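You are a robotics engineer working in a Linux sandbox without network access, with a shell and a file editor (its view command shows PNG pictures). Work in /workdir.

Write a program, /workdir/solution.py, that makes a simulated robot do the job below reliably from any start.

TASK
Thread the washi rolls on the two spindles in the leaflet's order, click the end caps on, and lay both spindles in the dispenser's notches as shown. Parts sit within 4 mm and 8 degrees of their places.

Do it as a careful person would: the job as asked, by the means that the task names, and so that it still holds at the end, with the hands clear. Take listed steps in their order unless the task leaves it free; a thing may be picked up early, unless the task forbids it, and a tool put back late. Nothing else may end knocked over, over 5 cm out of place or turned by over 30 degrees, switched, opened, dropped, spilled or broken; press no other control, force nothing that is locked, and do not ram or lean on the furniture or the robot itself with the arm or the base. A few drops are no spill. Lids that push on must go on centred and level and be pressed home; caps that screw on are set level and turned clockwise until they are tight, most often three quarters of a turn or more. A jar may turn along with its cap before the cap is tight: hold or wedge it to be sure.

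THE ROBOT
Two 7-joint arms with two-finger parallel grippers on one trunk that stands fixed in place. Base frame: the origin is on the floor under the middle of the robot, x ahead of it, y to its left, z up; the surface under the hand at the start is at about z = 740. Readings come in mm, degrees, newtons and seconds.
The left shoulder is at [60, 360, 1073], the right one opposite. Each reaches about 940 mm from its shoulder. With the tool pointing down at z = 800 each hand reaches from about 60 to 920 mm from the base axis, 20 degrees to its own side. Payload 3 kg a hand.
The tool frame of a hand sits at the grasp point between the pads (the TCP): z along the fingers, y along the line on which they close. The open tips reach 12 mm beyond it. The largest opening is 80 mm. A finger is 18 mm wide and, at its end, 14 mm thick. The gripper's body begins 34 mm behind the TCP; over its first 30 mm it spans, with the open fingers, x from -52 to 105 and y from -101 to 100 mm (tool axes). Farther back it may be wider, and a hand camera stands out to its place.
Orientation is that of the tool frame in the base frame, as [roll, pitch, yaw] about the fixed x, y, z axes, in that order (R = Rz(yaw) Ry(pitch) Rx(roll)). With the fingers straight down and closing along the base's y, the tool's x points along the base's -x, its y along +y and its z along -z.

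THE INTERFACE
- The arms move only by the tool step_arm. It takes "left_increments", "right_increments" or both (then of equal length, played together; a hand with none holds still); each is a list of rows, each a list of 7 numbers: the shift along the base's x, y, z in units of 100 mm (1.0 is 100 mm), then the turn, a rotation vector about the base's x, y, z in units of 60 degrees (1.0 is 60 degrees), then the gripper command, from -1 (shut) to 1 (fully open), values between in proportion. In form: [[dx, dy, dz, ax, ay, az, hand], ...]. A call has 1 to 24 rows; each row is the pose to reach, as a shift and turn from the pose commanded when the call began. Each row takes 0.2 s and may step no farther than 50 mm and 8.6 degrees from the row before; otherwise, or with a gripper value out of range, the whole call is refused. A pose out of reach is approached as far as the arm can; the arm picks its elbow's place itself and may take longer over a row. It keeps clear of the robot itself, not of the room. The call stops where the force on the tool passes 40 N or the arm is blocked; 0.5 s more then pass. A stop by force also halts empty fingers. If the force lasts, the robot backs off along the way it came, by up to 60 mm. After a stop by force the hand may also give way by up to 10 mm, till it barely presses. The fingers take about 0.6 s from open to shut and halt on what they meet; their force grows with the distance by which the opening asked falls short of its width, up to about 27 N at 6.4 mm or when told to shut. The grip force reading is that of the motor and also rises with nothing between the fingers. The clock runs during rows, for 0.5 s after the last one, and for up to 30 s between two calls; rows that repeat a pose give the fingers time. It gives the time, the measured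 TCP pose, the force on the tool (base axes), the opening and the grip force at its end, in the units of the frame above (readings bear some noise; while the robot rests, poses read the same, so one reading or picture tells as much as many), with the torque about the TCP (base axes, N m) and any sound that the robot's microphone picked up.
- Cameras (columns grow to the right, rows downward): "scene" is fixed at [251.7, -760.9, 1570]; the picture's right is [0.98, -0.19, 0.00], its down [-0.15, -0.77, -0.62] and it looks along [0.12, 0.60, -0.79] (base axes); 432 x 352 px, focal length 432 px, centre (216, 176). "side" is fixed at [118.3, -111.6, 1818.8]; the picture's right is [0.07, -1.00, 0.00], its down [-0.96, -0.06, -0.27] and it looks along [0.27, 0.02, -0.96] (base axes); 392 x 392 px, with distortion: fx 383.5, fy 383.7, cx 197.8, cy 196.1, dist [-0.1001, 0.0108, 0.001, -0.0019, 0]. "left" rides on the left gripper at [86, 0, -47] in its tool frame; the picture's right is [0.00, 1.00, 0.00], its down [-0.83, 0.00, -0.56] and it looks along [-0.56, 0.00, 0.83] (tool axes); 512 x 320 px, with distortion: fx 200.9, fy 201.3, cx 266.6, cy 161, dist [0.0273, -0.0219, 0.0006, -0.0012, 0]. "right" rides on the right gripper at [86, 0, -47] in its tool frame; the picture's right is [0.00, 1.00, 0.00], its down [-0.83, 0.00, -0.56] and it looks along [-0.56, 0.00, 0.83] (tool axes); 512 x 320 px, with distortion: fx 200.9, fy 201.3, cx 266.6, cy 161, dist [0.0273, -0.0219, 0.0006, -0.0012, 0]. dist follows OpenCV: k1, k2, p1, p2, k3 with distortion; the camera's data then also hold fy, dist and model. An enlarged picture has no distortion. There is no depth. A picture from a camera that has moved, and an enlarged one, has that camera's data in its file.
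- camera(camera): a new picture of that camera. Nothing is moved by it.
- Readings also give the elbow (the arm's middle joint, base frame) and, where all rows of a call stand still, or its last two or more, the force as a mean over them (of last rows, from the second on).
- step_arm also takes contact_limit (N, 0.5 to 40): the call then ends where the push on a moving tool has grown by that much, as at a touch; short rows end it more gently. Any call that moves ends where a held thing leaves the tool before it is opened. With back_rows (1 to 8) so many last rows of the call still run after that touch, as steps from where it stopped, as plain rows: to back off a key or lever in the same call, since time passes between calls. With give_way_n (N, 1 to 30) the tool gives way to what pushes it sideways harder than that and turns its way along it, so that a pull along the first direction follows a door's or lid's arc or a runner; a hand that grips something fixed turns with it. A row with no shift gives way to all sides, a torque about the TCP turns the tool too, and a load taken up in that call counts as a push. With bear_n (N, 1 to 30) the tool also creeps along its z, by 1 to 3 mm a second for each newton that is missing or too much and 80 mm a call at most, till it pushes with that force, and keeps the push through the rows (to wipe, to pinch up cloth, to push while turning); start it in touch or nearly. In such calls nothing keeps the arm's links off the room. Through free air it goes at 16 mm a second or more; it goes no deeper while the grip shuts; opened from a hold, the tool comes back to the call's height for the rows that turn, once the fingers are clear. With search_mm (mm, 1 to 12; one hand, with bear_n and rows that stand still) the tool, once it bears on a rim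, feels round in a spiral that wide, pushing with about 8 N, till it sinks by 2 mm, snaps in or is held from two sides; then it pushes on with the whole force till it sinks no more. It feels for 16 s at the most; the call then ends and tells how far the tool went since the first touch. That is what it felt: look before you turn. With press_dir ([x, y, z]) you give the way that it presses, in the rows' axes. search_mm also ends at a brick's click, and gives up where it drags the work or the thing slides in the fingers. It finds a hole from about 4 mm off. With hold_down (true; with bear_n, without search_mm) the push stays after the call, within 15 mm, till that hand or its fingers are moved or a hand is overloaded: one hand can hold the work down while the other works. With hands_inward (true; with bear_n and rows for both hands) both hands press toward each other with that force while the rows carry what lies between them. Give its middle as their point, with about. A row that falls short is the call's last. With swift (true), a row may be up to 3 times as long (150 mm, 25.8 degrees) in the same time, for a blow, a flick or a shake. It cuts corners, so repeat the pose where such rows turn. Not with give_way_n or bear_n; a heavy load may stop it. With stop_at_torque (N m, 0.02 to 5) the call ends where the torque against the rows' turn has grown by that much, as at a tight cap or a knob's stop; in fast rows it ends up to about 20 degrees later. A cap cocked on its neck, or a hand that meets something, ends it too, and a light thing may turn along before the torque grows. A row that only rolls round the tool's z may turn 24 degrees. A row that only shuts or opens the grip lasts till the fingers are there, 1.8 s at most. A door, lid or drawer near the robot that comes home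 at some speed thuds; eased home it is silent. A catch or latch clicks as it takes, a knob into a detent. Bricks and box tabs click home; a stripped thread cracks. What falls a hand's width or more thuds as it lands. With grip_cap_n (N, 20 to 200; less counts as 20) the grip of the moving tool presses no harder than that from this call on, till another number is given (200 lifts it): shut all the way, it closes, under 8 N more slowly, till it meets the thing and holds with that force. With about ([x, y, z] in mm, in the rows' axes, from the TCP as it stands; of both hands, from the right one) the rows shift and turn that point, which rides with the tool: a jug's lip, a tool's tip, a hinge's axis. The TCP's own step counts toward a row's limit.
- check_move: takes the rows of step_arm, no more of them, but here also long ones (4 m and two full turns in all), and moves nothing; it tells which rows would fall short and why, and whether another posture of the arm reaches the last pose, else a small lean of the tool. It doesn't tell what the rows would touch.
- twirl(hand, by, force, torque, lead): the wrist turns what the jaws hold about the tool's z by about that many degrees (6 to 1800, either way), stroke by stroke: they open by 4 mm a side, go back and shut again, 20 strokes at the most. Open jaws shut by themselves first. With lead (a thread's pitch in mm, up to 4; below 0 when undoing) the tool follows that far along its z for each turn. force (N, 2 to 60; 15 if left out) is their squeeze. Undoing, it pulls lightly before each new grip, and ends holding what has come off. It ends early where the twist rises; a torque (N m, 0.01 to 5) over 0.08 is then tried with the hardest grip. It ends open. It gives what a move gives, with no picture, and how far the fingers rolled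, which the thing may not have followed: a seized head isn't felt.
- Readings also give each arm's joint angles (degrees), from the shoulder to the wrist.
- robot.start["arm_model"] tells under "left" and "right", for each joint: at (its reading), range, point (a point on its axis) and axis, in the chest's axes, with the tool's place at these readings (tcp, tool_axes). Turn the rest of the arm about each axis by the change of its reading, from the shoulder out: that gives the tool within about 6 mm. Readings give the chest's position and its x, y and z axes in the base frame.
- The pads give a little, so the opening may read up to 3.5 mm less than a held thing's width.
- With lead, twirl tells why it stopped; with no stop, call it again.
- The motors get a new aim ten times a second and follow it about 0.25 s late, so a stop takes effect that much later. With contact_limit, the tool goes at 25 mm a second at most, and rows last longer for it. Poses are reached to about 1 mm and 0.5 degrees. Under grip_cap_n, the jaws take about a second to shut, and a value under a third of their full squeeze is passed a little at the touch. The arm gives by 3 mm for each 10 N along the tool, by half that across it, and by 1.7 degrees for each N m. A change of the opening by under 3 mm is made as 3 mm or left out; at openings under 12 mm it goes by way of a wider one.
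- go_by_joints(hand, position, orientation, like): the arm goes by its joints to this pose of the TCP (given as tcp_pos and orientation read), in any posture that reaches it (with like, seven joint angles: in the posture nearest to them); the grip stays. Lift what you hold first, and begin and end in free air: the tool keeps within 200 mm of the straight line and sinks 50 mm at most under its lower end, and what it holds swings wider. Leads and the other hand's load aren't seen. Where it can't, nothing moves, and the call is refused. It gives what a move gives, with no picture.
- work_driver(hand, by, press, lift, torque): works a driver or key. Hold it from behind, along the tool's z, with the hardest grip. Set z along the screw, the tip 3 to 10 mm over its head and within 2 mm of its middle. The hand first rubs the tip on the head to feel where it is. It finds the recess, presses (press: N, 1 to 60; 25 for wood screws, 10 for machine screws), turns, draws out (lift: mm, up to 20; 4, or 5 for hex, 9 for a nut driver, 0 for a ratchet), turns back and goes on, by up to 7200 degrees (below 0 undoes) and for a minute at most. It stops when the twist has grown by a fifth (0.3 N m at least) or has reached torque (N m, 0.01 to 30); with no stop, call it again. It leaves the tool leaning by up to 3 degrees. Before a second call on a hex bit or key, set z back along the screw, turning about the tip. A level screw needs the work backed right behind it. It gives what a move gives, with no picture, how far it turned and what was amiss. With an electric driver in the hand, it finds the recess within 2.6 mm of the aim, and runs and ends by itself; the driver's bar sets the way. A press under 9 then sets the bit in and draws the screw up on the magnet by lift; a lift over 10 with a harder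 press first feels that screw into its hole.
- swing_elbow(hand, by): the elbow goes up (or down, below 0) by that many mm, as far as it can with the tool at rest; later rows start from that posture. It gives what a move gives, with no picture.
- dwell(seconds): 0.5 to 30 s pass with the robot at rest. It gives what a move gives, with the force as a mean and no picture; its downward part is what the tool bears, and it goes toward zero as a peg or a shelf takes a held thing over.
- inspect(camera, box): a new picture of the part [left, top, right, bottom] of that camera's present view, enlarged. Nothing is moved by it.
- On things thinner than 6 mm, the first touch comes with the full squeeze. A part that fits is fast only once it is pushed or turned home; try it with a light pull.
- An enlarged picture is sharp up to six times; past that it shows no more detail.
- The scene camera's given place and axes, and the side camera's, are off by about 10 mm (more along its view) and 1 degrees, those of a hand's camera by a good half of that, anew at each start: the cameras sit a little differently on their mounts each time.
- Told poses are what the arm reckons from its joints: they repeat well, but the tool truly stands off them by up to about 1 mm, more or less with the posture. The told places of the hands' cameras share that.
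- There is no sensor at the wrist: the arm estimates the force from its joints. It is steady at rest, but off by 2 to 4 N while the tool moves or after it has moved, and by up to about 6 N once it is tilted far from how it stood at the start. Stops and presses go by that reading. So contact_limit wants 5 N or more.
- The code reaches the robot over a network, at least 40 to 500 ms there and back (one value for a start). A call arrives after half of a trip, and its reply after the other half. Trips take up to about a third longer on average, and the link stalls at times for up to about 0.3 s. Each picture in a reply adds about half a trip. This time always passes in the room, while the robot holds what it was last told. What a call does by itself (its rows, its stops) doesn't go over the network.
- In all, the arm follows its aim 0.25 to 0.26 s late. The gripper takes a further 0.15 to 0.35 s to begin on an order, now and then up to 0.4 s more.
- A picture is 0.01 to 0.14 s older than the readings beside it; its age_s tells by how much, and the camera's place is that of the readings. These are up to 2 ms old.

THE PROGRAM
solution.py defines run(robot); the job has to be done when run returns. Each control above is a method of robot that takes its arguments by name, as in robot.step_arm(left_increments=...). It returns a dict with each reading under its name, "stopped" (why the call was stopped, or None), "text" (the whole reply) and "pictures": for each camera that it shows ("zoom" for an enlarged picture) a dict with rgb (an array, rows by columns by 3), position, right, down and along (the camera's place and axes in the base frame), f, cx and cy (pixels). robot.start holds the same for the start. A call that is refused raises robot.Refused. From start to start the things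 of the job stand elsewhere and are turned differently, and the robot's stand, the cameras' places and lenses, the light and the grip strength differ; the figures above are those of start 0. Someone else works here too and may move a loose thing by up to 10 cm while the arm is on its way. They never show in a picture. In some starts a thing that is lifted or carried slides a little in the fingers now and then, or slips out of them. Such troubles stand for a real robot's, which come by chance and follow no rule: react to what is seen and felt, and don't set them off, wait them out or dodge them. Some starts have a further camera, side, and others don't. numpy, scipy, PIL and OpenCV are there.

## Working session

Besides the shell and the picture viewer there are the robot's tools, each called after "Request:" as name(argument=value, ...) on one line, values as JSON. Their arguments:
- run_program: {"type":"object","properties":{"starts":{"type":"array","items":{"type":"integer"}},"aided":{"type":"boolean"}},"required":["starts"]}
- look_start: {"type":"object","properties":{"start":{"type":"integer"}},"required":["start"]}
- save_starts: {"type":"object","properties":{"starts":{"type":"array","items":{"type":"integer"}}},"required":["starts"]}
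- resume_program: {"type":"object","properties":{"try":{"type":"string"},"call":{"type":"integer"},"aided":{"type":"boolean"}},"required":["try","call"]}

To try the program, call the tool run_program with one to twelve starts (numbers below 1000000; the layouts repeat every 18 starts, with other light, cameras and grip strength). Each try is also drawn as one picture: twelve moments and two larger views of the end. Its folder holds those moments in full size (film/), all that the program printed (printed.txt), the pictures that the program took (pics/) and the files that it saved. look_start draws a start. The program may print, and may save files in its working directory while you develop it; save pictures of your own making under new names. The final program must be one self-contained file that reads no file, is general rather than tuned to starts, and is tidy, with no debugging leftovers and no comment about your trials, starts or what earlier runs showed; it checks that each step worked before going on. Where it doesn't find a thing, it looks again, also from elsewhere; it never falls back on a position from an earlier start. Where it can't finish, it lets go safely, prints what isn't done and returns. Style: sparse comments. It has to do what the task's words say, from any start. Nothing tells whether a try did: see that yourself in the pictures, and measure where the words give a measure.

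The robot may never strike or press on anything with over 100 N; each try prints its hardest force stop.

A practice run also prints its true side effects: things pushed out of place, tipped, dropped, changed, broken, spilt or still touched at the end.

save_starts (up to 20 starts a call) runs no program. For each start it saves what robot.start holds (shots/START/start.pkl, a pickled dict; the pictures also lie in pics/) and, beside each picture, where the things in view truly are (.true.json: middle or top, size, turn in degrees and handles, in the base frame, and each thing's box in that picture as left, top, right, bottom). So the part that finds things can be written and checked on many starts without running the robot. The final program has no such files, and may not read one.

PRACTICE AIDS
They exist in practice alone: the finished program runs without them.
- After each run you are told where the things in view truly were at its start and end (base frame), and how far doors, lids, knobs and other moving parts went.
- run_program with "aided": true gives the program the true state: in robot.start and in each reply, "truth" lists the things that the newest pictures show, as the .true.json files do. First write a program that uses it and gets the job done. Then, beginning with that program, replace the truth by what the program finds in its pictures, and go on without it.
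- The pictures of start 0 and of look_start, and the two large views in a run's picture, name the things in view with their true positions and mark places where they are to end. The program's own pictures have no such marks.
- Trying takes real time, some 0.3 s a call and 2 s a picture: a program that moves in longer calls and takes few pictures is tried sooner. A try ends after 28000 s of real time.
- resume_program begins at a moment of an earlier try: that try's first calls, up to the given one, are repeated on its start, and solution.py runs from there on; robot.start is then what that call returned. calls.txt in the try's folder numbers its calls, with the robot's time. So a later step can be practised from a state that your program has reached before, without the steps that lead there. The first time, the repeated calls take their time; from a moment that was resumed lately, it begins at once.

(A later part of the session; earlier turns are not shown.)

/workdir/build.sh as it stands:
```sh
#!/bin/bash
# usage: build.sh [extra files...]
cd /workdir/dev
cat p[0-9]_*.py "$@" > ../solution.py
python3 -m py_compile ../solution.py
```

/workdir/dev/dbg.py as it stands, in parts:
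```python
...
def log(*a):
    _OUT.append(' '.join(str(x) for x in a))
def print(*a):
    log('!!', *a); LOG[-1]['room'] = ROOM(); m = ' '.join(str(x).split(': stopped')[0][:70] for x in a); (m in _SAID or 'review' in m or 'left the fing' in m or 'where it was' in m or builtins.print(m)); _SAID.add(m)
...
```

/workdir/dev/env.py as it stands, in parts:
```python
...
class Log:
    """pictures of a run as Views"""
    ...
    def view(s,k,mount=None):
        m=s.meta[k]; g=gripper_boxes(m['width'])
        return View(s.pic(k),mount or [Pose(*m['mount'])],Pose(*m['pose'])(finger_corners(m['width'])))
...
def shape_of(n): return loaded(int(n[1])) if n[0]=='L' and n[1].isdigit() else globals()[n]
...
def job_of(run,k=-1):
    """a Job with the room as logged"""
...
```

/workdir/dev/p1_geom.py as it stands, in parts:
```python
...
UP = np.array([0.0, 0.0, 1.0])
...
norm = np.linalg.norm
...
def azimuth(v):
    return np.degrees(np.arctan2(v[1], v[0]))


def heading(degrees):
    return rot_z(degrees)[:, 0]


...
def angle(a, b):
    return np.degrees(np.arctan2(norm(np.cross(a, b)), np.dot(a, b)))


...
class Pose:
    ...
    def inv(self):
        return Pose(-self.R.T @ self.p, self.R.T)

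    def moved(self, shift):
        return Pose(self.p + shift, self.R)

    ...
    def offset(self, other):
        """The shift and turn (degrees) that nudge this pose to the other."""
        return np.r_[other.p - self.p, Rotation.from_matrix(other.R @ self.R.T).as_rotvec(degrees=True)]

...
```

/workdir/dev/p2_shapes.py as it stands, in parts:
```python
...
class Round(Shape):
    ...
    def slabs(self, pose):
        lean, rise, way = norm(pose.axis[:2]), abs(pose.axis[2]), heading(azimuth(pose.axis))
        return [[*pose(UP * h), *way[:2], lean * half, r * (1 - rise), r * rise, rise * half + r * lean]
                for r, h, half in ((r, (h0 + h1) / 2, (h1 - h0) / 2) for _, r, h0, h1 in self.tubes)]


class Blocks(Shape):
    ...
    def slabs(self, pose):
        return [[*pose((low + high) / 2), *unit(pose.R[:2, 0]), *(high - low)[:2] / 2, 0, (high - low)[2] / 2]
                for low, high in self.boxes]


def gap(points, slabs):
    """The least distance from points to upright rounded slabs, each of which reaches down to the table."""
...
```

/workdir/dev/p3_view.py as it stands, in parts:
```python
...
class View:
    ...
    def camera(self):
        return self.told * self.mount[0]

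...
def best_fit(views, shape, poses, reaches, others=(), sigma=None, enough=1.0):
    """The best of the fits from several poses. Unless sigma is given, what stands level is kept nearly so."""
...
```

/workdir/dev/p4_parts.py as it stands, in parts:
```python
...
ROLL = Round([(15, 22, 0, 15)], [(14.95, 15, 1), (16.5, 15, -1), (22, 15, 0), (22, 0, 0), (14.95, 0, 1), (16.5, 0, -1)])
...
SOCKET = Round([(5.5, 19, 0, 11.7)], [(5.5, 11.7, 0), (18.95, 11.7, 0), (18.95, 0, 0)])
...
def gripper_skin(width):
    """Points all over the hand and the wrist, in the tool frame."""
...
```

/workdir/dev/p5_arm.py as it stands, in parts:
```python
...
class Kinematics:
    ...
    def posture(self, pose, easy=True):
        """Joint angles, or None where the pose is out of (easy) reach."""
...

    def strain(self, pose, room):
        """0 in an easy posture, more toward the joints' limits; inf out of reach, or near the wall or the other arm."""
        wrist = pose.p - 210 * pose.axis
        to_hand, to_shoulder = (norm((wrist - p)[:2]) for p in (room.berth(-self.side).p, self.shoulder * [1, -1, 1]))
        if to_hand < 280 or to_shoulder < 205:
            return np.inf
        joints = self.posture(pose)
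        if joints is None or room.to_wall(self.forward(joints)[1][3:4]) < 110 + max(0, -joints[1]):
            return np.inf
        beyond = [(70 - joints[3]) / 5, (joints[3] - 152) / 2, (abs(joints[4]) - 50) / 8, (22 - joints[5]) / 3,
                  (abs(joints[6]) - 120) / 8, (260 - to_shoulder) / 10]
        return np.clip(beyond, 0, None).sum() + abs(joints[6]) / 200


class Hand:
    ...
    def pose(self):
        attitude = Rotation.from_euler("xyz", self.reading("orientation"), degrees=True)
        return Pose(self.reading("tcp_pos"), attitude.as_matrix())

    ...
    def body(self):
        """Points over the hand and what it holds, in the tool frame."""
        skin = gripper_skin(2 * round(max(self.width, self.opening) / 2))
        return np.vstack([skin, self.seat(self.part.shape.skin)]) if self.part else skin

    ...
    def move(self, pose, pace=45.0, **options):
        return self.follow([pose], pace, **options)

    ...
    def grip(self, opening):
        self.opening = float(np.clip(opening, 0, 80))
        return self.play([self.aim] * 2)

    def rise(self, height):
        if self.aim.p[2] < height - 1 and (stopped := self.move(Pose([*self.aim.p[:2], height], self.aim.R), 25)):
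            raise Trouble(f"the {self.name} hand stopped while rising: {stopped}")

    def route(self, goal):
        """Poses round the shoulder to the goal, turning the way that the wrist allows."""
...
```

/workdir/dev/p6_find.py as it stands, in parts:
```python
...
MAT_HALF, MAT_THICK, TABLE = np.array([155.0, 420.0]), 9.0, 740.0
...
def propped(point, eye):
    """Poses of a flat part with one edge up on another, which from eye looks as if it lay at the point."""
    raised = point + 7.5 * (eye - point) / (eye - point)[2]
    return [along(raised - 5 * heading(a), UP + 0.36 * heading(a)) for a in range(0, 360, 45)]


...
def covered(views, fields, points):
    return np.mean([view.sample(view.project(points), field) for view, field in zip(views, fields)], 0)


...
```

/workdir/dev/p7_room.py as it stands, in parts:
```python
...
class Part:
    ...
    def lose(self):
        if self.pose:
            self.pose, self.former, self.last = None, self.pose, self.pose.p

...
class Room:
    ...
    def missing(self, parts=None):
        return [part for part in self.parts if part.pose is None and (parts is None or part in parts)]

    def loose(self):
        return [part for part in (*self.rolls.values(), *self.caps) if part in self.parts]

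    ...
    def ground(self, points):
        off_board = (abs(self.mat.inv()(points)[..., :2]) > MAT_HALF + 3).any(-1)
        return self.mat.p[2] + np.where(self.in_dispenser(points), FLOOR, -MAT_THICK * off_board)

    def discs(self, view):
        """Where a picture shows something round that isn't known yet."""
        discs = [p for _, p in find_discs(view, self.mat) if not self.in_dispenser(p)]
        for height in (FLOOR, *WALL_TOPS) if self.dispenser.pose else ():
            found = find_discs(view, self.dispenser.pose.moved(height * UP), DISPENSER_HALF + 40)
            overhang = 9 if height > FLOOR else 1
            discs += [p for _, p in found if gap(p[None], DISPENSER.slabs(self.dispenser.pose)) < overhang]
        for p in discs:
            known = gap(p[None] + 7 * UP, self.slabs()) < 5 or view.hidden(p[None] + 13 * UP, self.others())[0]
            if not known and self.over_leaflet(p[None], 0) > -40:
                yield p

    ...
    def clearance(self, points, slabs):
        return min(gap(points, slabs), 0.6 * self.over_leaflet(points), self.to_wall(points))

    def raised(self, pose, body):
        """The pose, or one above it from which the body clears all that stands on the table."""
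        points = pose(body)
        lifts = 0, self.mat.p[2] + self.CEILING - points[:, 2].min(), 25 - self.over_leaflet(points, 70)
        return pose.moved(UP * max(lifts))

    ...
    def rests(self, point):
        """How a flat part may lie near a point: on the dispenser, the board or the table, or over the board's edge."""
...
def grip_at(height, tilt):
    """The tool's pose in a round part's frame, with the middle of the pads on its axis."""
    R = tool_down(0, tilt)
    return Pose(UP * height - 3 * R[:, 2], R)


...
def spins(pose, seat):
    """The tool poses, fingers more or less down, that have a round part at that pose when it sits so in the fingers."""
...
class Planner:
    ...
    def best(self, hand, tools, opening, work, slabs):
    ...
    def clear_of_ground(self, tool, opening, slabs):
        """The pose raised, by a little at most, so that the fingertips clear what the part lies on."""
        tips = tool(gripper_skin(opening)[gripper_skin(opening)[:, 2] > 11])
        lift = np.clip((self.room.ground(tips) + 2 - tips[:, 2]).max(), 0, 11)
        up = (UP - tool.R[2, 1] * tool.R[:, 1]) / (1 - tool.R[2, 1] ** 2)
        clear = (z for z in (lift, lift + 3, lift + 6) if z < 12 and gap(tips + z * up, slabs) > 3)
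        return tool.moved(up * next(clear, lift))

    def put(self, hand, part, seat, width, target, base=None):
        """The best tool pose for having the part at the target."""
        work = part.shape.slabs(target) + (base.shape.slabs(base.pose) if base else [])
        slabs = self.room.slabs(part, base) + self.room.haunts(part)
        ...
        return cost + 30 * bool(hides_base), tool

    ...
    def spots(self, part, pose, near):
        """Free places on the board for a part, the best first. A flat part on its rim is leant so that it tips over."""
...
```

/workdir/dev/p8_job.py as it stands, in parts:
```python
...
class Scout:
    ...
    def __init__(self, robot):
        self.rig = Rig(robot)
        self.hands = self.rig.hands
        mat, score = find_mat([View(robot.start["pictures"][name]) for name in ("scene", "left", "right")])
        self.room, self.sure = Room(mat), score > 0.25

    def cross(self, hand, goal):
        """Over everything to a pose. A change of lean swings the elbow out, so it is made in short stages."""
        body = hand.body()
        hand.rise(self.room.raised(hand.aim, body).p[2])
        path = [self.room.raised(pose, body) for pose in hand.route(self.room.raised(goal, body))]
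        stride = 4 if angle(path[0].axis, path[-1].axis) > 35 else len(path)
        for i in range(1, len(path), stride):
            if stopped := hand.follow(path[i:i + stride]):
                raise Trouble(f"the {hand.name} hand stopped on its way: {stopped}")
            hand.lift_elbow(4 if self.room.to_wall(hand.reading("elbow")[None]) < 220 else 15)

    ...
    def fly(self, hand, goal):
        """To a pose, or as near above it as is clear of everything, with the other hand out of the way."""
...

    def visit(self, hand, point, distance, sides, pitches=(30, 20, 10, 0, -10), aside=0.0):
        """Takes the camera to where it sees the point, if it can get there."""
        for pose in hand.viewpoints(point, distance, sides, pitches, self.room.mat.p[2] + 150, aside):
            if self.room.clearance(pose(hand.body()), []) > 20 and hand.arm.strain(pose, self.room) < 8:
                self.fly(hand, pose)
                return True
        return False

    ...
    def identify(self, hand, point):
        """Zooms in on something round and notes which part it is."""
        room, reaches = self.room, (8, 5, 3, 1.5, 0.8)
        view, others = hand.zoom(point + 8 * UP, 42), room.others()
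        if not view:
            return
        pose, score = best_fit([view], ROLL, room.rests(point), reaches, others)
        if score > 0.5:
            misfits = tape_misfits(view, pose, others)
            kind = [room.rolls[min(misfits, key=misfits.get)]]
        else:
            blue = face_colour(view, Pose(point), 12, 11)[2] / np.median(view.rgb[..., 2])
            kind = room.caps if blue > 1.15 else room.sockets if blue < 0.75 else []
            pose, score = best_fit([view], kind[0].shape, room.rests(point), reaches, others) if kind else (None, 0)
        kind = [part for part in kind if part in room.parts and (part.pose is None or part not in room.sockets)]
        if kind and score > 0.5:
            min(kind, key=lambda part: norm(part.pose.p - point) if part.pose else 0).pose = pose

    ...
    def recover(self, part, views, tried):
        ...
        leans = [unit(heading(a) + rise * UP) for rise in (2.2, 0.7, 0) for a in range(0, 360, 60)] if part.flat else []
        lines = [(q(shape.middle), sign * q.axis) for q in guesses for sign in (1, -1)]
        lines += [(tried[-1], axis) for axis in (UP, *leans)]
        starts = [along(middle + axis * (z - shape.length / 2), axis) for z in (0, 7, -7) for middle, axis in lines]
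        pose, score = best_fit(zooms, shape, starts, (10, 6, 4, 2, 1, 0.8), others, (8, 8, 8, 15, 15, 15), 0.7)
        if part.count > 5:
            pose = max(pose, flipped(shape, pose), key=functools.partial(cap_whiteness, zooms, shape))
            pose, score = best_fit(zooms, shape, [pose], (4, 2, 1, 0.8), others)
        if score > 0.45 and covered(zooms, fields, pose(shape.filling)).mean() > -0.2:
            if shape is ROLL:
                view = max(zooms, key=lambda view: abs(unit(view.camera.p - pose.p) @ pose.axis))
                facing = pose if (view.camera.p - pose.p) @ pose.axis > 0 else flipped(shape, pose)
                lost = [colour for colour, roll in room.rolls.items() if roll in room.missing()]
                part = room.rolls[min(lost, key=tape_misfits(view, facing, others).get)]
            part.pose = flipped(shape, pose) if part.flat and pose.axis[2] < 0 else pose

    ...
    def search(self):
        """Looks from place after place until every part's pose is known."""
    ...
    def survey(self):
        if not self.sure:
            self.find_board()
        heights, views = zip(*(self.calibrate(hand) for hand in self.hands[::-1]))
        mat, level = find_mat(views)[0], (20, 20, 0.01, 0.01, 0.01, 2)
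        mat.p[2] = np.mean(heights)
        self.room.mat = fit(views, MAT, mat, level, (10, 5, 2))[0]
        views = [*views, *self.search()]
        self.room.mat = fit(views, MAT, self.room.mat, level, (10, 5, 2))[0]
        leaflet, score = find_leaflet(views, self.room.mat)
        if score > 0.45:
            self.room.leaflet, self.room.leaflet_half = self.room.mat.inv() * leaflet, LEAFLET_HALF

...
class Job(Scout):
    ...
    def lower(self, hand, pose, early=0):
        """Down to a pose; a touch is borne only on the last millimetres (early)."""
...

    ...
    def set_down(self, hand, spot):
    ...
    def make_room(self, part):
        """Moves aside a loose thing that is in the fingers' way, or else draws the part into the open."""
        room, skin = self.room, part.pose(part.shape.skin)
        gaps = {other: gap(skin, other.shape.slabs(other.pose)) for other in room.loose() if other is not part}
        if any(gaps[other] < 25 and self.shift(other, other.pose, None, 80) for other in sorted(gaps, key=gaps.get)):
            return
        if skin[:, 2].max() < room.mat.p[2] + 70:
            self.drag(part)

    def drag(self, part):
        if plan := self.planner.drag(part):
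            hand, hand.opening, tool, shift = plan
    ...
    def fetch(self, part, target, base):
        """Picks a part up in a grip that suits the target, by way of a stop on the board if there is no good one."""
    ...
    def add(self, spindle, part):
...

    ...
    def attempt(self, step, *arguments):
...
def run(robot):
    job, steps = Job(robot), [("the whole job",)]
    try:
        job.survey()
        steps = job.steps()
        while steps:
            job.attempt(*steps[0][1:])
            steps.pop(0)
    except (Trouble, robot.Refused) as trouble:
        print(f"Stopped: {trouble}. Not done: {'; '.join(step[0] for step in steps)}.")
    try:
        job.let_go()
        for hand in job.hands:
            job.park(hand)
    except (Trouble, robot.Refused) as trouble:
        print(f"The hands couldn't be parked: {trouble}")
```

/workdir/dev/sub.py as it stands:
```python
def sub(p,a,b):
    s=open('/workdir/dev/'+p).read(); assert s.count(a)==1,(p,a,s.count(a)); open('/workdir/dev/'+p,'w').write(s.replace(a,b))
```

```bash
cd /workdir; cat > dev/prop.py <<'E'

_rng = np.random.default_rng()
def _dump(self, part, other):
    if getattr(part, 'dumped', 0): return
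    room = self.room
    ways = sorted(range(0, 360, 30), key=lambda a: _rng.random() - min(30, gap(Pose(other.pose.p + 34 * heading(a))(ROLL.skin), room.slabs(part, other))) + 99 * (abs(room.mat.inv()(other.pose.p + 34 * heading(a))[:2]) > MAT_HALF - 25).any())
    target = Pose(other.pose.p + _rng.uniform(28, 36) * heading(ways[0]) + 24 * UP)
    hand = self.fetch(part, target, None)
    tool = self.planner.put(hand, part, hand.seat, hand.span, target)[1]
    self.fly(hand, tool); self.lower(hand, tool)
    log('!! DROP', part.name, 'on', other.name)
    hand.part, part.last, part.dumped = None, hand.pose.p, 1
    hand.grip(hand.span + 16); hand.grip(hand.span + 16)
    hand.rise(room.raised(hand.aim, hand.body()).p[2])
def _out(self, part):
    builtins.print(part.name, 'tilt', round(angle(part.pose.axis, UP)))
    spot = self.planner.spots(part, Pose(), part.pose.p)[0]
    hand = self.fetch(part, spot, None)
    self.set_down(hand, spot)
    builtins.print('  out')
def _steps(self):
    room = self.room; steps = []
    for part in [room.rolls['orange'], room.caps[0], room.rolls['brown'], room.rolls['black'], room.rolls['teal']]:
        other = min((x for x in room.loose() if x is not part and x not in [room.rolls['orange'], room.caps[0], room.rolls['brown'], room.rolls['black'], room.rolls['teal']]), key=lambda x: norm(x.pose.p - part.pose.p))
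        steps += [('dump', _dump, self, part, other), ('out', _out, self, part)]
    return steps
Job.steps = _steps
E
./build.sh dbg.py prop.py
```

```text
(no output)
```

Request:
run_program(starts=[1801,1803,1809])

```text
start 1801: the program ran to its end; ended at 875 s after 396 calls; force stops 0; side effects: none; picture: runs/023_start1801/film.png
truly, at the start (base frame, mm): washi tape dispenser middle [623.0, -44.0, 790.0], turned -91.0 degrees; wooden spindle middle [673.0, 267.0, 807.0], turned 108.0 degrees; red washi roll middle [472.0, 234.0, 756.0], turned -81.0 degrees; orange washi roll middle [454.0, -329.0, 756.0], turned 127.0 degrees; yellow washi roll middle [471.0, 125.0, 756.0], turned 72.0 degrees; green washi roll middle [743.0, -7.0, 756.0], turned 72.0 degrees; teal washi roll middle [574.0, 113.0, 756.0], turned 127.0 degrees; wooden spindle middle [579.0, -365.0, 807.0], turned -103.0 degrees; blue washi roll middle [487.0, -118.0, 756.0], turned -6.0 degrees; purple washi roll middle [455.0, 33.0, 756.0], turned 79.0 degrees; pink washi roll middle [710.0, -408.0, 756.0], turned 151.0 degrees; brown washi roll middle [745.0, -334.0, 756.0], turned -89.0 degrees; black washi roll middle [664.0, -184.0, 756.0], turned -104.0 degrees; white end cap middle [572.0, 328.0, 754.0], turned 44.0 degrees; white end cap middle [498.0, -422.0, 754.0], turned -34.0 degrees; washi dispenser project board middle [606.0, -44.0, 750.0], turned -91.0 degrees
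truly, at the end (base frame, mm): washi tape dispenser middle [623.0, -44.0, 790.0], turned -91.0 degrees; wooden spindle middle [673.0, 267.0, 807.0], turned 108.0 degrees; red washi roll middle [472.0, 234.0, 756.0], turned -81.0 degrees; orange washi roll middle [496.0, -283.0, 756.0], turned 127.0 degrees; yellow washi roll middle [471.0, 125.0, 756.0], turned 72.0 degrees; green washi roll middle [743.0, -7.0, 756.0], turned 72.0 degrees; teal washi roll middle [574.0, 113.0, 756.0], turned 127.0 degrees; wooden spindle middle [579.0, -365.0, 807.0], turned -103.0 degrees; blue washi roll middle [487.0, -118.0, 756.0], turned -6.0 degrees; purple washi roll middle [455.0, 33.0, 756.0], turned 79.0 degrees; pink washi roll middle [710.0, -408.0, 756.0], turned 151.0 degrees; brown washi roll middle [745.0, -334.0, 756.0], turned -89.0 degrees; black washi roll middle [664.0, -184.0, 756.0], turned -104.0 degrees; white end cap middle [492.0, 265.0, 762.0], turned 32.0 degrees; white end cap middle [498.0, -422.0, 754.0], turned -34.0 degrees; yellow stamped t-shirt middle [689.0, -733.0, 770.0], its own corners (two of the hem, then the upper outer ends) [[654.0, -722.0, 742.0], [664.0, -664.0, 742.0], [645.0, -701.0, 763.0], [724.0, -733.0, 741.0]], the middle of its top edge [722.0, -670.0, 742.0], 21% lying open
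something has been moved
orange roll tilt 0
the orange roll leans and needs another grip
orange roll tilt 15
  out
the left hand stopped on its way: fell short
cap tilt 67
the cap is out of reach
cap tilt 67
cap tilt 67
cap tilt 67
cap tilt 67
Stopped: too many tries. Not done: out; dump; out; dump; out; dump; ou
wall 2620 cpu 1865 pics 219

start 1803: the program ran to its end; ended at 221 s after 208 calls; force stops 0; side effects: none; picture: runs/023_start1803/film.png
truly, at the start (base frame, mm): washi tape dispenser middle [683.0, -52.0, 790.0], turned 26.0 degrees; wooden spindle middle [456.0, 134.0, 807.0], turned 55.0 degrees; red washi roll middle [523.0, 309.0, 756.0], turned 118.0 degrees; orange washi roll middle [763.0, -351.0, 756.0], turned 54.0 degrees; yellow washi roll middle [468.0, 10.0, 756.0], turned -5.0 degrees; green washi roll middle [616.0, 144.0, 756.0], turned -134.0 degrees; teal washi roll middle [540.0, 136.0, 756.0], turned -144.0 degrees; wooden spindle middle [489.0, -162.0, 807.0], turned -33.0 degrees; blue washi roll middle [676.0, -461.0, 756.0], turned -169.0 degrees; purple washi roll middle [550.0, 11.0, 756.0], turned 49.0 degrees; pink washi roll middle [721.0, -262.0, 756.0], turned 1.0 degrees; brown washi roll middle [483.0, -87.0, 756.0], turned -177.0 degrees; black washi roll middle [497.0, -240.0, 756.0], turned 41.0 degrees; white end cap middle [709.0, 115.0, 754.0], turned 106.0 degrees; white end cap middle [631.0, -238.0, 754.0], turned -104.0 degrees; washi dispenser project board middle [595.0, -62.0, 750.0], turned -88.0 degrees
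truly, at the end (base frame, mm): washi tape dispenser middle [683.0, -52.0, 790.0], turned 26.0 degrees; wooden spindle middle [456.0, 134.0, 807.0], turned 55.0 degrees; red washi roll middle [523.0, 309.0, 756.0], turned 118.0 degrees; orange washi roll middle [705.0, -292.0, 765.0], turned 82.0 degrees; yellow washi roll middle [468.0, 10.0, 756.0], turned -5.0 degrees; green washi roll middle [616.0, 144.0, 756.0], turned -134.0 degrees; teal washi roll middle [540.0, 136.0, 756.0], turned -144.0 degrees; wooden spindle middle [489.0, -162.0, 807.0], turned -33.0 degrees; blue washi roll middle [676.0, -461.0, 756.0], turned -169.0 degrees; purple washi roll middle [550.0, 11.0, 756.0], turned 49.0 degrees; pink washi roll middle [721.0, -262.0, 756.0], turned 1.0 degrees; brown washi roll middle [483.0, -87.0, 756.0], turned -177.0 degrees; black washi roll middle [497.0, -240.0, 756.0], turned 41.0 degrees; white end cap middle [709.0, 115.0, 754.0], turned 106.0 degrees; white end cap middle [631.0, -238.0, 754.0], turned -104.0 degrees; yellow stamped t-shirt middle [690.0, -783.0, 770.0], its own corners (two of the hem, then the upper outer ends) [[655.0, -772.0, 742.0], [664.0, -714.0, 742.0], [646.0, -751.0, 763.0], [724.0, -783.0, 741.0]], the middle of its top edge [723.0, -720.0, 742.0], 21% lying open
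the right hand stopped on its way: fell short
Stopped: too many tries. Not done: out; dump; out; dump; out; dump; ou
wall 237 cpu 15 pics 90

start 1809: the program ran to its end; ended at 996 s after 527 calls; force stops 0; side effects: none; picture: runs/023_start1809/film.png
truly, at the start (base frame, mm): washi tape dispenser middle [568.0, -30.0, 790.0], turned -90.0 degrees; wooden spindle middle [536.0, 126.0, 807.0], turned -18.0 degrees; red washi roll middle [677.0, 308.0, 756.0], turned -16.0 degrees; orange washi roll middle [491.0, -254.0, 756.0], turned 89.0 degrees; yellow washi roll middle [599.0, 212.0, 756.0], turned 25.0 degrees; green washi roll middle [396.0, 199.0, 756.0], turned -172.0 degrees; teal washi roll middle [625.0, 88.0, 756.0], turned -118.0 degrees; wooden spindle middle [470.0, -184.0, 807.0], turned -35.0 degrees; blue washi roll middle [685.0, -126.0, 756.0], turned 14.0 degrees; purple washi roll middle [400.0, 68.0, 756.0], turned 132.0 degrees; pink washi roll middle [441.0, -352.0, 756.0], turned 141.0 degrees; brown washi roll middle [602.0, -311.0, 756.0], turned 119.0 degrees; black washi roll middle [418.0, -70.0, 756.0], turned -42.0 degrees; white end cap middle [546.0, 385.0, 754.0], turned -166.0 degrees; white end cap middle [582.0, -455.0, 752.0], turned 175.0 degrees; washi dispenser project board middle [551.0, -30.0, 750.0], turned -90.0 degrees
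truly, at the end (base frame, mm): washi tape dispenser middle [568.0, -30.0, 790.0], turned -90.0 degrees; wooden spindle middle [536.0, 126.0, 807.0], turned -18.0 degrees; red washi roll middle [550.0, 329.0, 756.0], turned 94.0 degrees; orange washi roll middle [483.0, -391.0, 756.0], turned 115.0 degrees; yellow washi roll middle [637.0, 259.0, 756.0], turned -93.0 degrees; green washi roll middle [396.0, 199.0, 756.0], turned -172.0 degrees; teal washi roll middle [656.0, 129.0, 756.0], turned 124.0 degrees; wooden spindle middle [470.0, -184.0, 807.0], turned -35.0 degrees; blue washi roll middle [685.0, -126.0, 756.0], turned 14.0 degrees; purple washi roll middle [481.0, 249.0, 756.0], turned 122.0 degrees; pink washi roll middle [518.0, -271.0, 756.0], turned -151.0 degrees; brown washi roll middle [622.0, -390.0, 756.0], turned 71.0 degrees; black washi roll middle [587.0, -190.0, 756.0], turned -3.0 degrees; white end cap middle [656.0, 329.0, 754.0], turned -117.0 degrees; white end cap middle [623.0, -270.0, 754.0], turned 125.0 degrees; yellow stamped t-shirt middle [640.0, -733.0, 770.0], its own corners (two of the hem, then the upper outer ends) [[605.0, -722.0, 742.0], [614.0, -664.0, 742.0], [596.0, -701.0, 763.0], [674.0, -733.0, 741.0]], the middle of its top edge [673.0, -670.0, 742.0], 21% lying open
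orange roll tilt 27
the orange roll is out of reach
orange roll tilt 27
orange roll tilt 0
the orange roll can't be set down there
orange roll tilt 0
  out
cap tilt 25
the cap is out of reach
cap tilt 25
cap tilt 0
  out
brown roll tilt 22
the brown roll is out of reach
brown roll tilt 22
brown roll tilt 90
the brown roll can't be set down there
brown roll tilt 0
  out
black roll tilt 24
the black roll is out of reach
black roll tilt 24
black roll tilt 0
  out
teal roll tilt 25
the teal roll is out of reach
teal roll tilt 25
something has been moved
teal roll tilt 0
  out
wall 1399 cpu 345 pics 200
```

```bash
cd /workdir; n=$(grep -n "fell short" runs/023_start1803/log.txt | head -1 | cut -d: -f1); sed -n "$((n-14)),$((n+12))p" runs/023_start1803/log.txt | grep -v "fit " | cut -c1-170; echo; n=$(grep -n "fell short" runs/023_start1801/log.txt | head -1 | cut -d: -f1); sed -n "$((n-10)),$((n+8))p" runs/023_start1801/log.txt | grep -v "fit " | cut -c1-170; grep "fit .* CAP" runs/023_start1801/log.txt | grep -v "s=0.[0-3]" | tail -12 | cut -c1-130
```

```text
   #129 r t128 [762.9, -352.2, 783.8] [-179, -14, -180] Fz-1.2 w43.4 J[-1, 57, 2, 69, -3, 67, 2]  
   #130 r t130 [762.8, -352.0, 904.8] [-179, -14, -180] Fz0.4 w43.4 J[-1, 47, 2, 69, -2, 77, 2]  
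   #131 r t131 [703.1, -290.6, 897.3] [-180, 10, -150] Fz0.8 w43.4 J[-6, 26, 12, 113, -2, 32, -23]  
   #132 r t136 [702.7, -291.0, 786.6] [-180, 10, -150] Fz0.9 w43.4 J[-4, 39, 9, 111, -4, 21, -22]  
!! DROP orange roll on pink roll
   #133 r t138 [702.7, -291.0, 786.5] [-180, 10, -150] Fz0.8 w60.5 J[-4, 39, 9, 111, -4, 21, -22]  
   #134 r t139 [702.7, -291.0, 786.6] [-180, 10, -150] Fz0.8 w60.5 J[-4, 39, 9, 111, -4, 21, -22]  
   #135 r t140 [702.9, -290.8, 896.4] [-180, 10, -150] Fz-1.6 w60.5 J[-6, 26, 12, 113, -2, 32, -23]  
   #136 r t144 [752.8, -269.1, 999.8] [180, -30, 130] Fz0.2 w60.5 J[-1, 46, 3, 59, 20, 93, 49]  
   #139 r t146 [746.8, -291.0, 998.8] [-180, -30, 158] Fz1.6 w60.5 J[0, 64, 5, 26, 8, 116, 28]  
   #140s r t147 [746.4, -291.2, 998.9] [-180, -30, 157] Fz-0.3 w60.5 J[0, 64, 5, 26, 8, 116, 28]  
   #141 r t147 [743.7, -293.1, 998.7] [-180, -30, 161] Fz0.4 w60.5 J[0, 65, 5, 24, 7, 118, 24]  
!! the right hand stopped on its way: fell short
   #142 r t149 [743.6, -293.1, 998.5] [-180, -30, 161] Fz0.5 w70.4 J[0, 65, 5, 24, 7, 118, 25]  
   #143 r t150 [752.8, -268.8, 998.3] [-180, -30, 130] Fz1.4 w70.4 J[-6, 46, 12, 60, 14, 92, 52]  
   #146 r t153 [746.9, -291.6, 999.0] [-180, -30, 158] Fz0.4 w70.4 J[-1, 65, 12, 25, 2, 117, 29]  
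   #147s r t154 [746.8, -291.6, 998.9] [-180, -30, 158] Fz-0.3 w70.4 J[-2, 63, 13, 28, 2, 115, 29]  
   #148 r t154 [744.8, -294.2, 998.8] [180, -30, 161] Fz1.3 w70.4 J[-2, 63, 12, 27, 1, 116, 26]  
!! the right hand stopped on its way: fell short
   #149 r t156 [744.8, -294.4, 998.7] [180, -30, 161] Fz1.3 w79.9 J[-2, 63, 12, 27, 1, 116, 26]  
   #150 r t157 [752.4, -269.5, 998.7] [180, -30, 130] Fz-0.3 w79.9 J[-7, 46, 14, 60, 13, 91, 52]  

   #192 l t336 [666.5, -54.3, 920.7] [-180, -14, 117] Fz-0.2 w56.3 J[29, 54, 11, 55, -14, 83, -22]  
   #193 l t338 [699.8, 3.4, 939.4] [-180, -18, 147] Fz-1.2 w56.3 J[28, 66, 4, 29, -5, 102, -3]  
   #194 l t340 [699.6, 2.9, 939.4] [-180, -18, 147] Fz-1.3 w56.3 J[28, 66, 4, 29, -5, 102, -3]  
!! the left hand stopped on its way: fell short
   #195 l t341 [699.6, 2.9, 939.4] [-180, -18, 147] Fz-1.3 w66.3 J[28, 66, 4, 29, -5, 102, -3]  
   #196 l t344 [518.0, 223.1, 989.5] [-180, -30, -134] Fz0.0 w66.3 J[15, 4, -7, 125, 25, 71, 40]  
   #200 l t349 [633.0, 292.4, 989.8] [-180, -30, 180] Fz-1.0 w66.3 J[10, 28, -6, 88, 5, 93, 3]  
      fit identify pic155 CAP [490.8 264.6 749.2] ax[ 0.1 -0.  57.3] d[-2.6  0.2 -0. ] s=0.47
      fit identify pic181 CAP [491.  264.8 749.2] ax[ 0.1 -0.  57.3] d[-2.4  0.4 -0. ] s=0.48
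      fit recover pic192 CAP [626.9 -51.6 884.9] ax[  1.2  52.7 -22.4] d[-2.3 -1.   1.4] s=0.44
      fit recover pic192 CAP [627.5 -42.4 880.9] ax[ -1.2 -52.7  22.4] d[-0.1 -1.5 -0.3] s=0.43
      fit recover pic192 CAP [623.5 -41.4 882.9] ax[ -1.2 -52.7  22.4] d[-0.2  2.8 -1.9] s=0.44
      fit recover pic192 CAP [623.1 -50.7 886.8] ax[  1.1  52.7 -22.4] d[-1.3  2.9 -1.6] s=0.45
      fit identify pic207 CAP [490.9 264.5 749.2] ax[ 0.1 -0.  57.3] d[-2.5  0.1 -0. ] s=0.48
      fit recover pic218 CAP [622.1 -50.5 886.6] ax[  1.2  52.8 -22.3] d[-0.8 -1.2  0.7] s=0.48
      fit recover pic218 CAP [619.7 -41.2 882.8] ax[  1.2  52.8 -22.3] d[-0.4  0.  -0.1] s=0.41
      fit recover pic218 CAP [620.8 -41.4 882.4] ax[ -1.2 -52.8  22.3] d[ 0.3  3.5 -2.1] s=0.44
      fit recover pic218 CAP [620.5 -50.6 886.4] ax[  1.1  52.8 -22.3] d[-1.   3.5 -1.9] s=0.44
      fit recover pic218 CAP [620.4 -32.1 878.8] ax[ -1.2 -52.8  22.3] d[ 1.5  0.  -0.2] s=0.41
```

```bash
cd /workdir/dev; PYTHONPATH=. python3 - <<'E'
from sub import sub
sub('p5_arm.py','''    def strain(self, pose, room):''','''    def drawn_in(self, pose):
        """The pose, drawn toward the shoulder if the arm would have to stretch for it."""
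        while norm(pose.p - 210 * pose.axis - self.shoulder) > 700 and norm((pose.p - self.shoulder)[:2]) > 400:
            if (joints := self.posture(pose, easy=False)) is not None and joints[3] > 40:
                break
            pose = pose.moved(8 * heading(azimuth(self.shoulder - pose.p)))
        return pose

    def strain(self, pose, room):''')
f='p8_job.py'
sub(f,'''        body = hand.body()
        hand.rise(self.room.raised(hand.aim, body).p[2])
        path = [self.room.raised(pose, body) for pose in hand.route(self.room.raised(goal, body))]
''','''        def aloft(pose):
            return hand.arm.drawn_in(self.room.raised(pose, body))

        body = hand.body()
        hand.rise(self.room.raised(hand.aim, body).p[2])
        path = [aloft(pose) for pose in hand.route(aloft(goal))]
''')
sub(f,'''        self.room, self.sure = Room(mat), score > 0.25
''','''        self.room, self.sure, self.unreached = Room(mat), score > 0.25, []
''')
sub(f,'''            if self.room.clearance(pose(hand.body()), []) > 20 and hand.arm.strain(pose, self.room) < 8:
                self.fly(hand, pose)
                return True
''','''            if any(norm(pose.offset(other)) < 8 for other in self.unreached):
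                continue
            if self.room.clearance(pose(hand.body()), []) > 20 and hand.arm.strain(pose, self.room) < 8:
                self.unreached.append(pose)
                self.fly(hand, pose)
                self.unreached.pop()
                return True
''')
sub(f,'''        if not view:
            return
        pose, score = best_fit([view], ROLL, room.rests(point), reaches, others)
''','''        if not view:
            return

        def settle(shape):
            level = best_fit([view], shape, room.rests(point), reaches, others)
            if shape is SOCKET or not 0.25 < level[1] < 0.6:
                return level
            leaning = best_fit([view], shape, propped(level[0].p, view.camera.p), reaches, others, enough=0.75)
            return leaning if leaning[1] > max(0.55, level[1] + 0.1) else level

        pose, score = settle(ROLL)
''')
sub(f,'''best_fit([view], kind[0].shape, room.rests(point), reaches, others) if kind''','''settle(kind[0].shape) if kind''')
sub(f,'''        if score > 0.45 and covered(zooms, fields, pose(shape.filling)).mean() > -0.2:
''','''        if score > 0.45 and room.bears(pose(shape.skin)) and covered(zooms, fields, pose(shape.filling)).mean() > -0.2:
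''')
sub('p7_room.py','''    def discs(self, view):''','''    def bears(self, points):
        """Whether a thing could rest there."""
        return min(gap(points, self.slabs()), (points[:, 2] - self.ground(points)).min()) < 18

    def discs(self, view):''')
sub(f,'''            self.drag(part)

''','''            self.drag(part)
        part.lose()

''')
sub(f,'''                self.search()
                return step(*arguments)''','''                if step != self.survey:
                    self.search()
                return step(*arguments)''')
sub(f,'''        job.survey()
''','''        job.attempt(job.survey)
''')
E
cat > t_id.py <<'E'
from env import *
import multiprocessing as mp
def one(d):
    out=[]
    try: L=Log(os.path.basename(d))
    except Exception: return out
    for k,m in enumerate(L.meta):
        if m['tag']=='identify' and m['fits']:
            for sh in ('ROLL','CAP'):
                fs=[f for f in m['fits'] if f[0]==sh]
                if not fs: continue
                f=max(fs,key=lambda f:f[3])
                if .25<f[3]<.6:
                    v=L.view(k); q,s=best_fit([v],shape_of(sh),propped(f[1],v.camera.p),(8,5,3,1.5,.8),enough=.75)
                    out.append((os.path.basename(d),k,sh,round(f[3],2),round(s,2),q.p.round(),(q.axis*57.3).round(),[(x[0],round(x[3],2)) for x in m['fits'] if x[0]!=sh][:1]))
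    return out
with mp.Pool(4) as pool:
    R=[r for o in pool.map(one,sorted(glob.glob('/workdir/runs/016*')+glob.glob('/workdir/runs/019*')+glob.glob('/workdir/runs/02[1-3]*'))) for r in o]
print(len(R)); seen=set()
for r in R:
    key=(r[0],*(r[5]/15).round())
    if r[4]>max(.5,r[3]+.05) and key not in seen: seen.add(key); print(*r)
E
python3 t_id.py; python3 - <<'E'
from env import *
L=Log('023_start1809'); n=len([m for m in L.meta if 'room' in m])
for k in range(n):
    job=job_of('023_start1809',k)
    for p in job.room.loose():
        if p.pose and 15<angle(p.pose.axis,UP)<40 and not job.room.missing() and k<4:
            h=job.hands[1]; sl=job.room.slabs(p); w=p.shape.slabs(p.pose); best=[]
            for t in (0,20,-20):
                for tool in spins(p.pose,grip_at(7.5,t).inv()):
                    q=job.planner.clear_of_ground(tool,58,sl); P=q(gripper_skin(58))
                    best.append((round(gap(P,sl),1),round(gap(P,w),1),round((P[:,2]-job.room.ground(P)).min(),1),t,round(q.R[2,1],2)))
            print(k,p.name,p.pose.p,p.pose.axis,sorted(best,reverse=True)[:6], job.planner.move(p,p.pose,p.pose).cost)
E
```

```text
85
016_start4045 48 ROLL 0.28 0.63 [ 296. -281.  754.] [-22.   0.  53.] [('SOCKET', 0.31)]
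019_start1804 181 ROLL 0.29 0.92 [ 691. -269.  758.] [-13. -20.  52.] [('SOCKET', 0.35)]
019_start1806 111 ROLL 0.41 0.84 [418. 139. 758.] [22. -1. 53.] [('SOCKET', 0.2)]
019_start1809 49 CAP 0.28 0.67 [ 582. -448.  756.] [  0. -23.  52.] [('ROLL', 0.12)]
021_start34367 36 ROLL 0.25 0.61 [345. 344. 754.] [-24.  -1.  52.] [('SOCKET', 0.31)]
022_start1800 117 ROLL 0.51 0.89 [508. 124. 758.] [-22.  -3.  53.] []
022_start1813 48 ROLL 0.29 0.69 [ 295. -282.  753.] [-22.   0.  53.] [('SOCKET', 0.31)]
023_start1801 63 ROLL 0.51 0.92 [ 535. -421.  755.] [15.  1. 55.] []
023_start1801 77 CAP 0.48 0.9 [492. 262. 757.] [16. 20. 51.] [('ROLL', 0.19)]
023_start1801 79 CAP 0.29 0.9 [491. 263. 757.] [16. 20. 51.] [('ROLL', 0.18)]
023_start1801 133 CAP 0.26 0.92 [492. 263. 758.] [16. 20. 51.] [('ROLL', 0.12)]
023_start1809 47 CAP 0.28 0.71 [ 582. -449.  756.] [  0. -23.  52.] [('ROLL', 0.12)]
023_start1809 55 ROLL 0.39 0.77 [ 427. -327.  759.] [-13.  21.  52.] [('SOCKET', 0.31)]
023_start1809 86 CAP 0.43 0.94 [661. 276. 757.] [-13. -21.  52.] [('ROLL', 0.09)]
023_start1809 115 ROLL 0.32 0.86 [ 597. -430.  758.] [14. 16. 53.] [('SOCKET', 0.2)]
023_start1809 117 ROLL 0.28 0.85 [ 597. -430.  757.] [14. 15. 53.] [('SOCKET', 0.22)]
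023_start1809 146 ROLL 0.27 0.84 [435.  67. 758.] [24. -0. 52.] [('SOCKET', 0.3)]
023_start1809 169 ROLL 0.32 0.92 [584. 242. 758.] [-11.  21.  52.] [('SOCKET', 0.24)]
023_start1809 175 ROLL 0.39 0.8 [584. 242. 757.] [-9. 20. 53.] [('SOCKET', 0.21)]
023_start1809 186 ROLL 0.28 0.93 [652. 251. 758.] [ 21. -10.  52.] [('SOCKET', 0.19)]
0 cap [ 582.9  -453.91  748.4 ] [ 0.   -0.39  0.92] [(105.6, 8.1, np.float64(2.0), 20, np.float64(0.07)), (105.6, 8.1, np.float64(-18.0), -20, np.float64(-0.07)), (105.5, 9.0, np.float64(2.0), 20, np.float64(-0.0)), (105.5, 9.0, np.float64(-22.2), -20, np.float64(0.0)), (105.2, 8.1, np.float64(2.0), 0, np.float64(-0.07)), (99.6, 7.2, np.float64(2.0), 0, np.float64(0.13))] 0.5377123449846584
2 orange roll [ 426.8  -327.34  759.66] [-0.22  0.39  0.89] [(76.3, 1.1, np.float64(-2.0), -20, np.float64(-0.45)), (73.8, 1.1, np.float64(0.9), -20, np.float64(-0.44)), (69.8, 1.3, np.float64(-2.4), -20, np.float64(-0.45)), (69.3, 1.4, np.float64(3.1), -20, np.float64(-0.41)), (61.4, 1.5, np.float64(2.4), -20, np.float64(-0.38)), (57.5, 1.0, np.float64(3.5), 0, np.float64(-0.38))] 8.096302371248212
2 cap [ 582.9  -453.91  748.4 ] [ 0.   -0.39  0.92] [(114.7, 8.1, np.float64(2.0), 20, np.float64(-0.07)), (114.7, 8.1, np.float64(-18.1), -20, np.float64(0.07)), (111.1, 9.0, np.float64(2.0), 20, np.float64(-0.0)), (111.1, 9.0, np.float64(-22.2), -20, np.float64(0.0)), (110.3, 9.0, np.float64(2.0), 0, np.float64(0.0)), (109.9, 7.2, np.float64(2.0), 20, np.float64(-0.13))] 0.5377123449846584
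```

```bash
cd /workdir; cat build.sh; awk 'length>120' dev/p[0-9]_*.py; wc -l dev/p[0-9]_*.py; ls
```

```text
#!/bin/bash
# usage: build.sh [extra files...]
cd /workdir/dev
cat p[0-9]_*.py "$@" > ../solution.py
python3 -m py_compile ../solution.py
   95 dev/p1_geom.py
  108 dev/p2_shapes.py
  172 dev/p3_view.py
   78 dev/p4_parts.py
  252 dev/p5_arm.py
  242 dev/p6_find.py
  339 dev/p7_room.py
  591 dev/p8_job.py
 1877 total
__pycache__
build.sh
dev
lf.py
mont.py
pics
runs
shots
solution.py
start0
v
```

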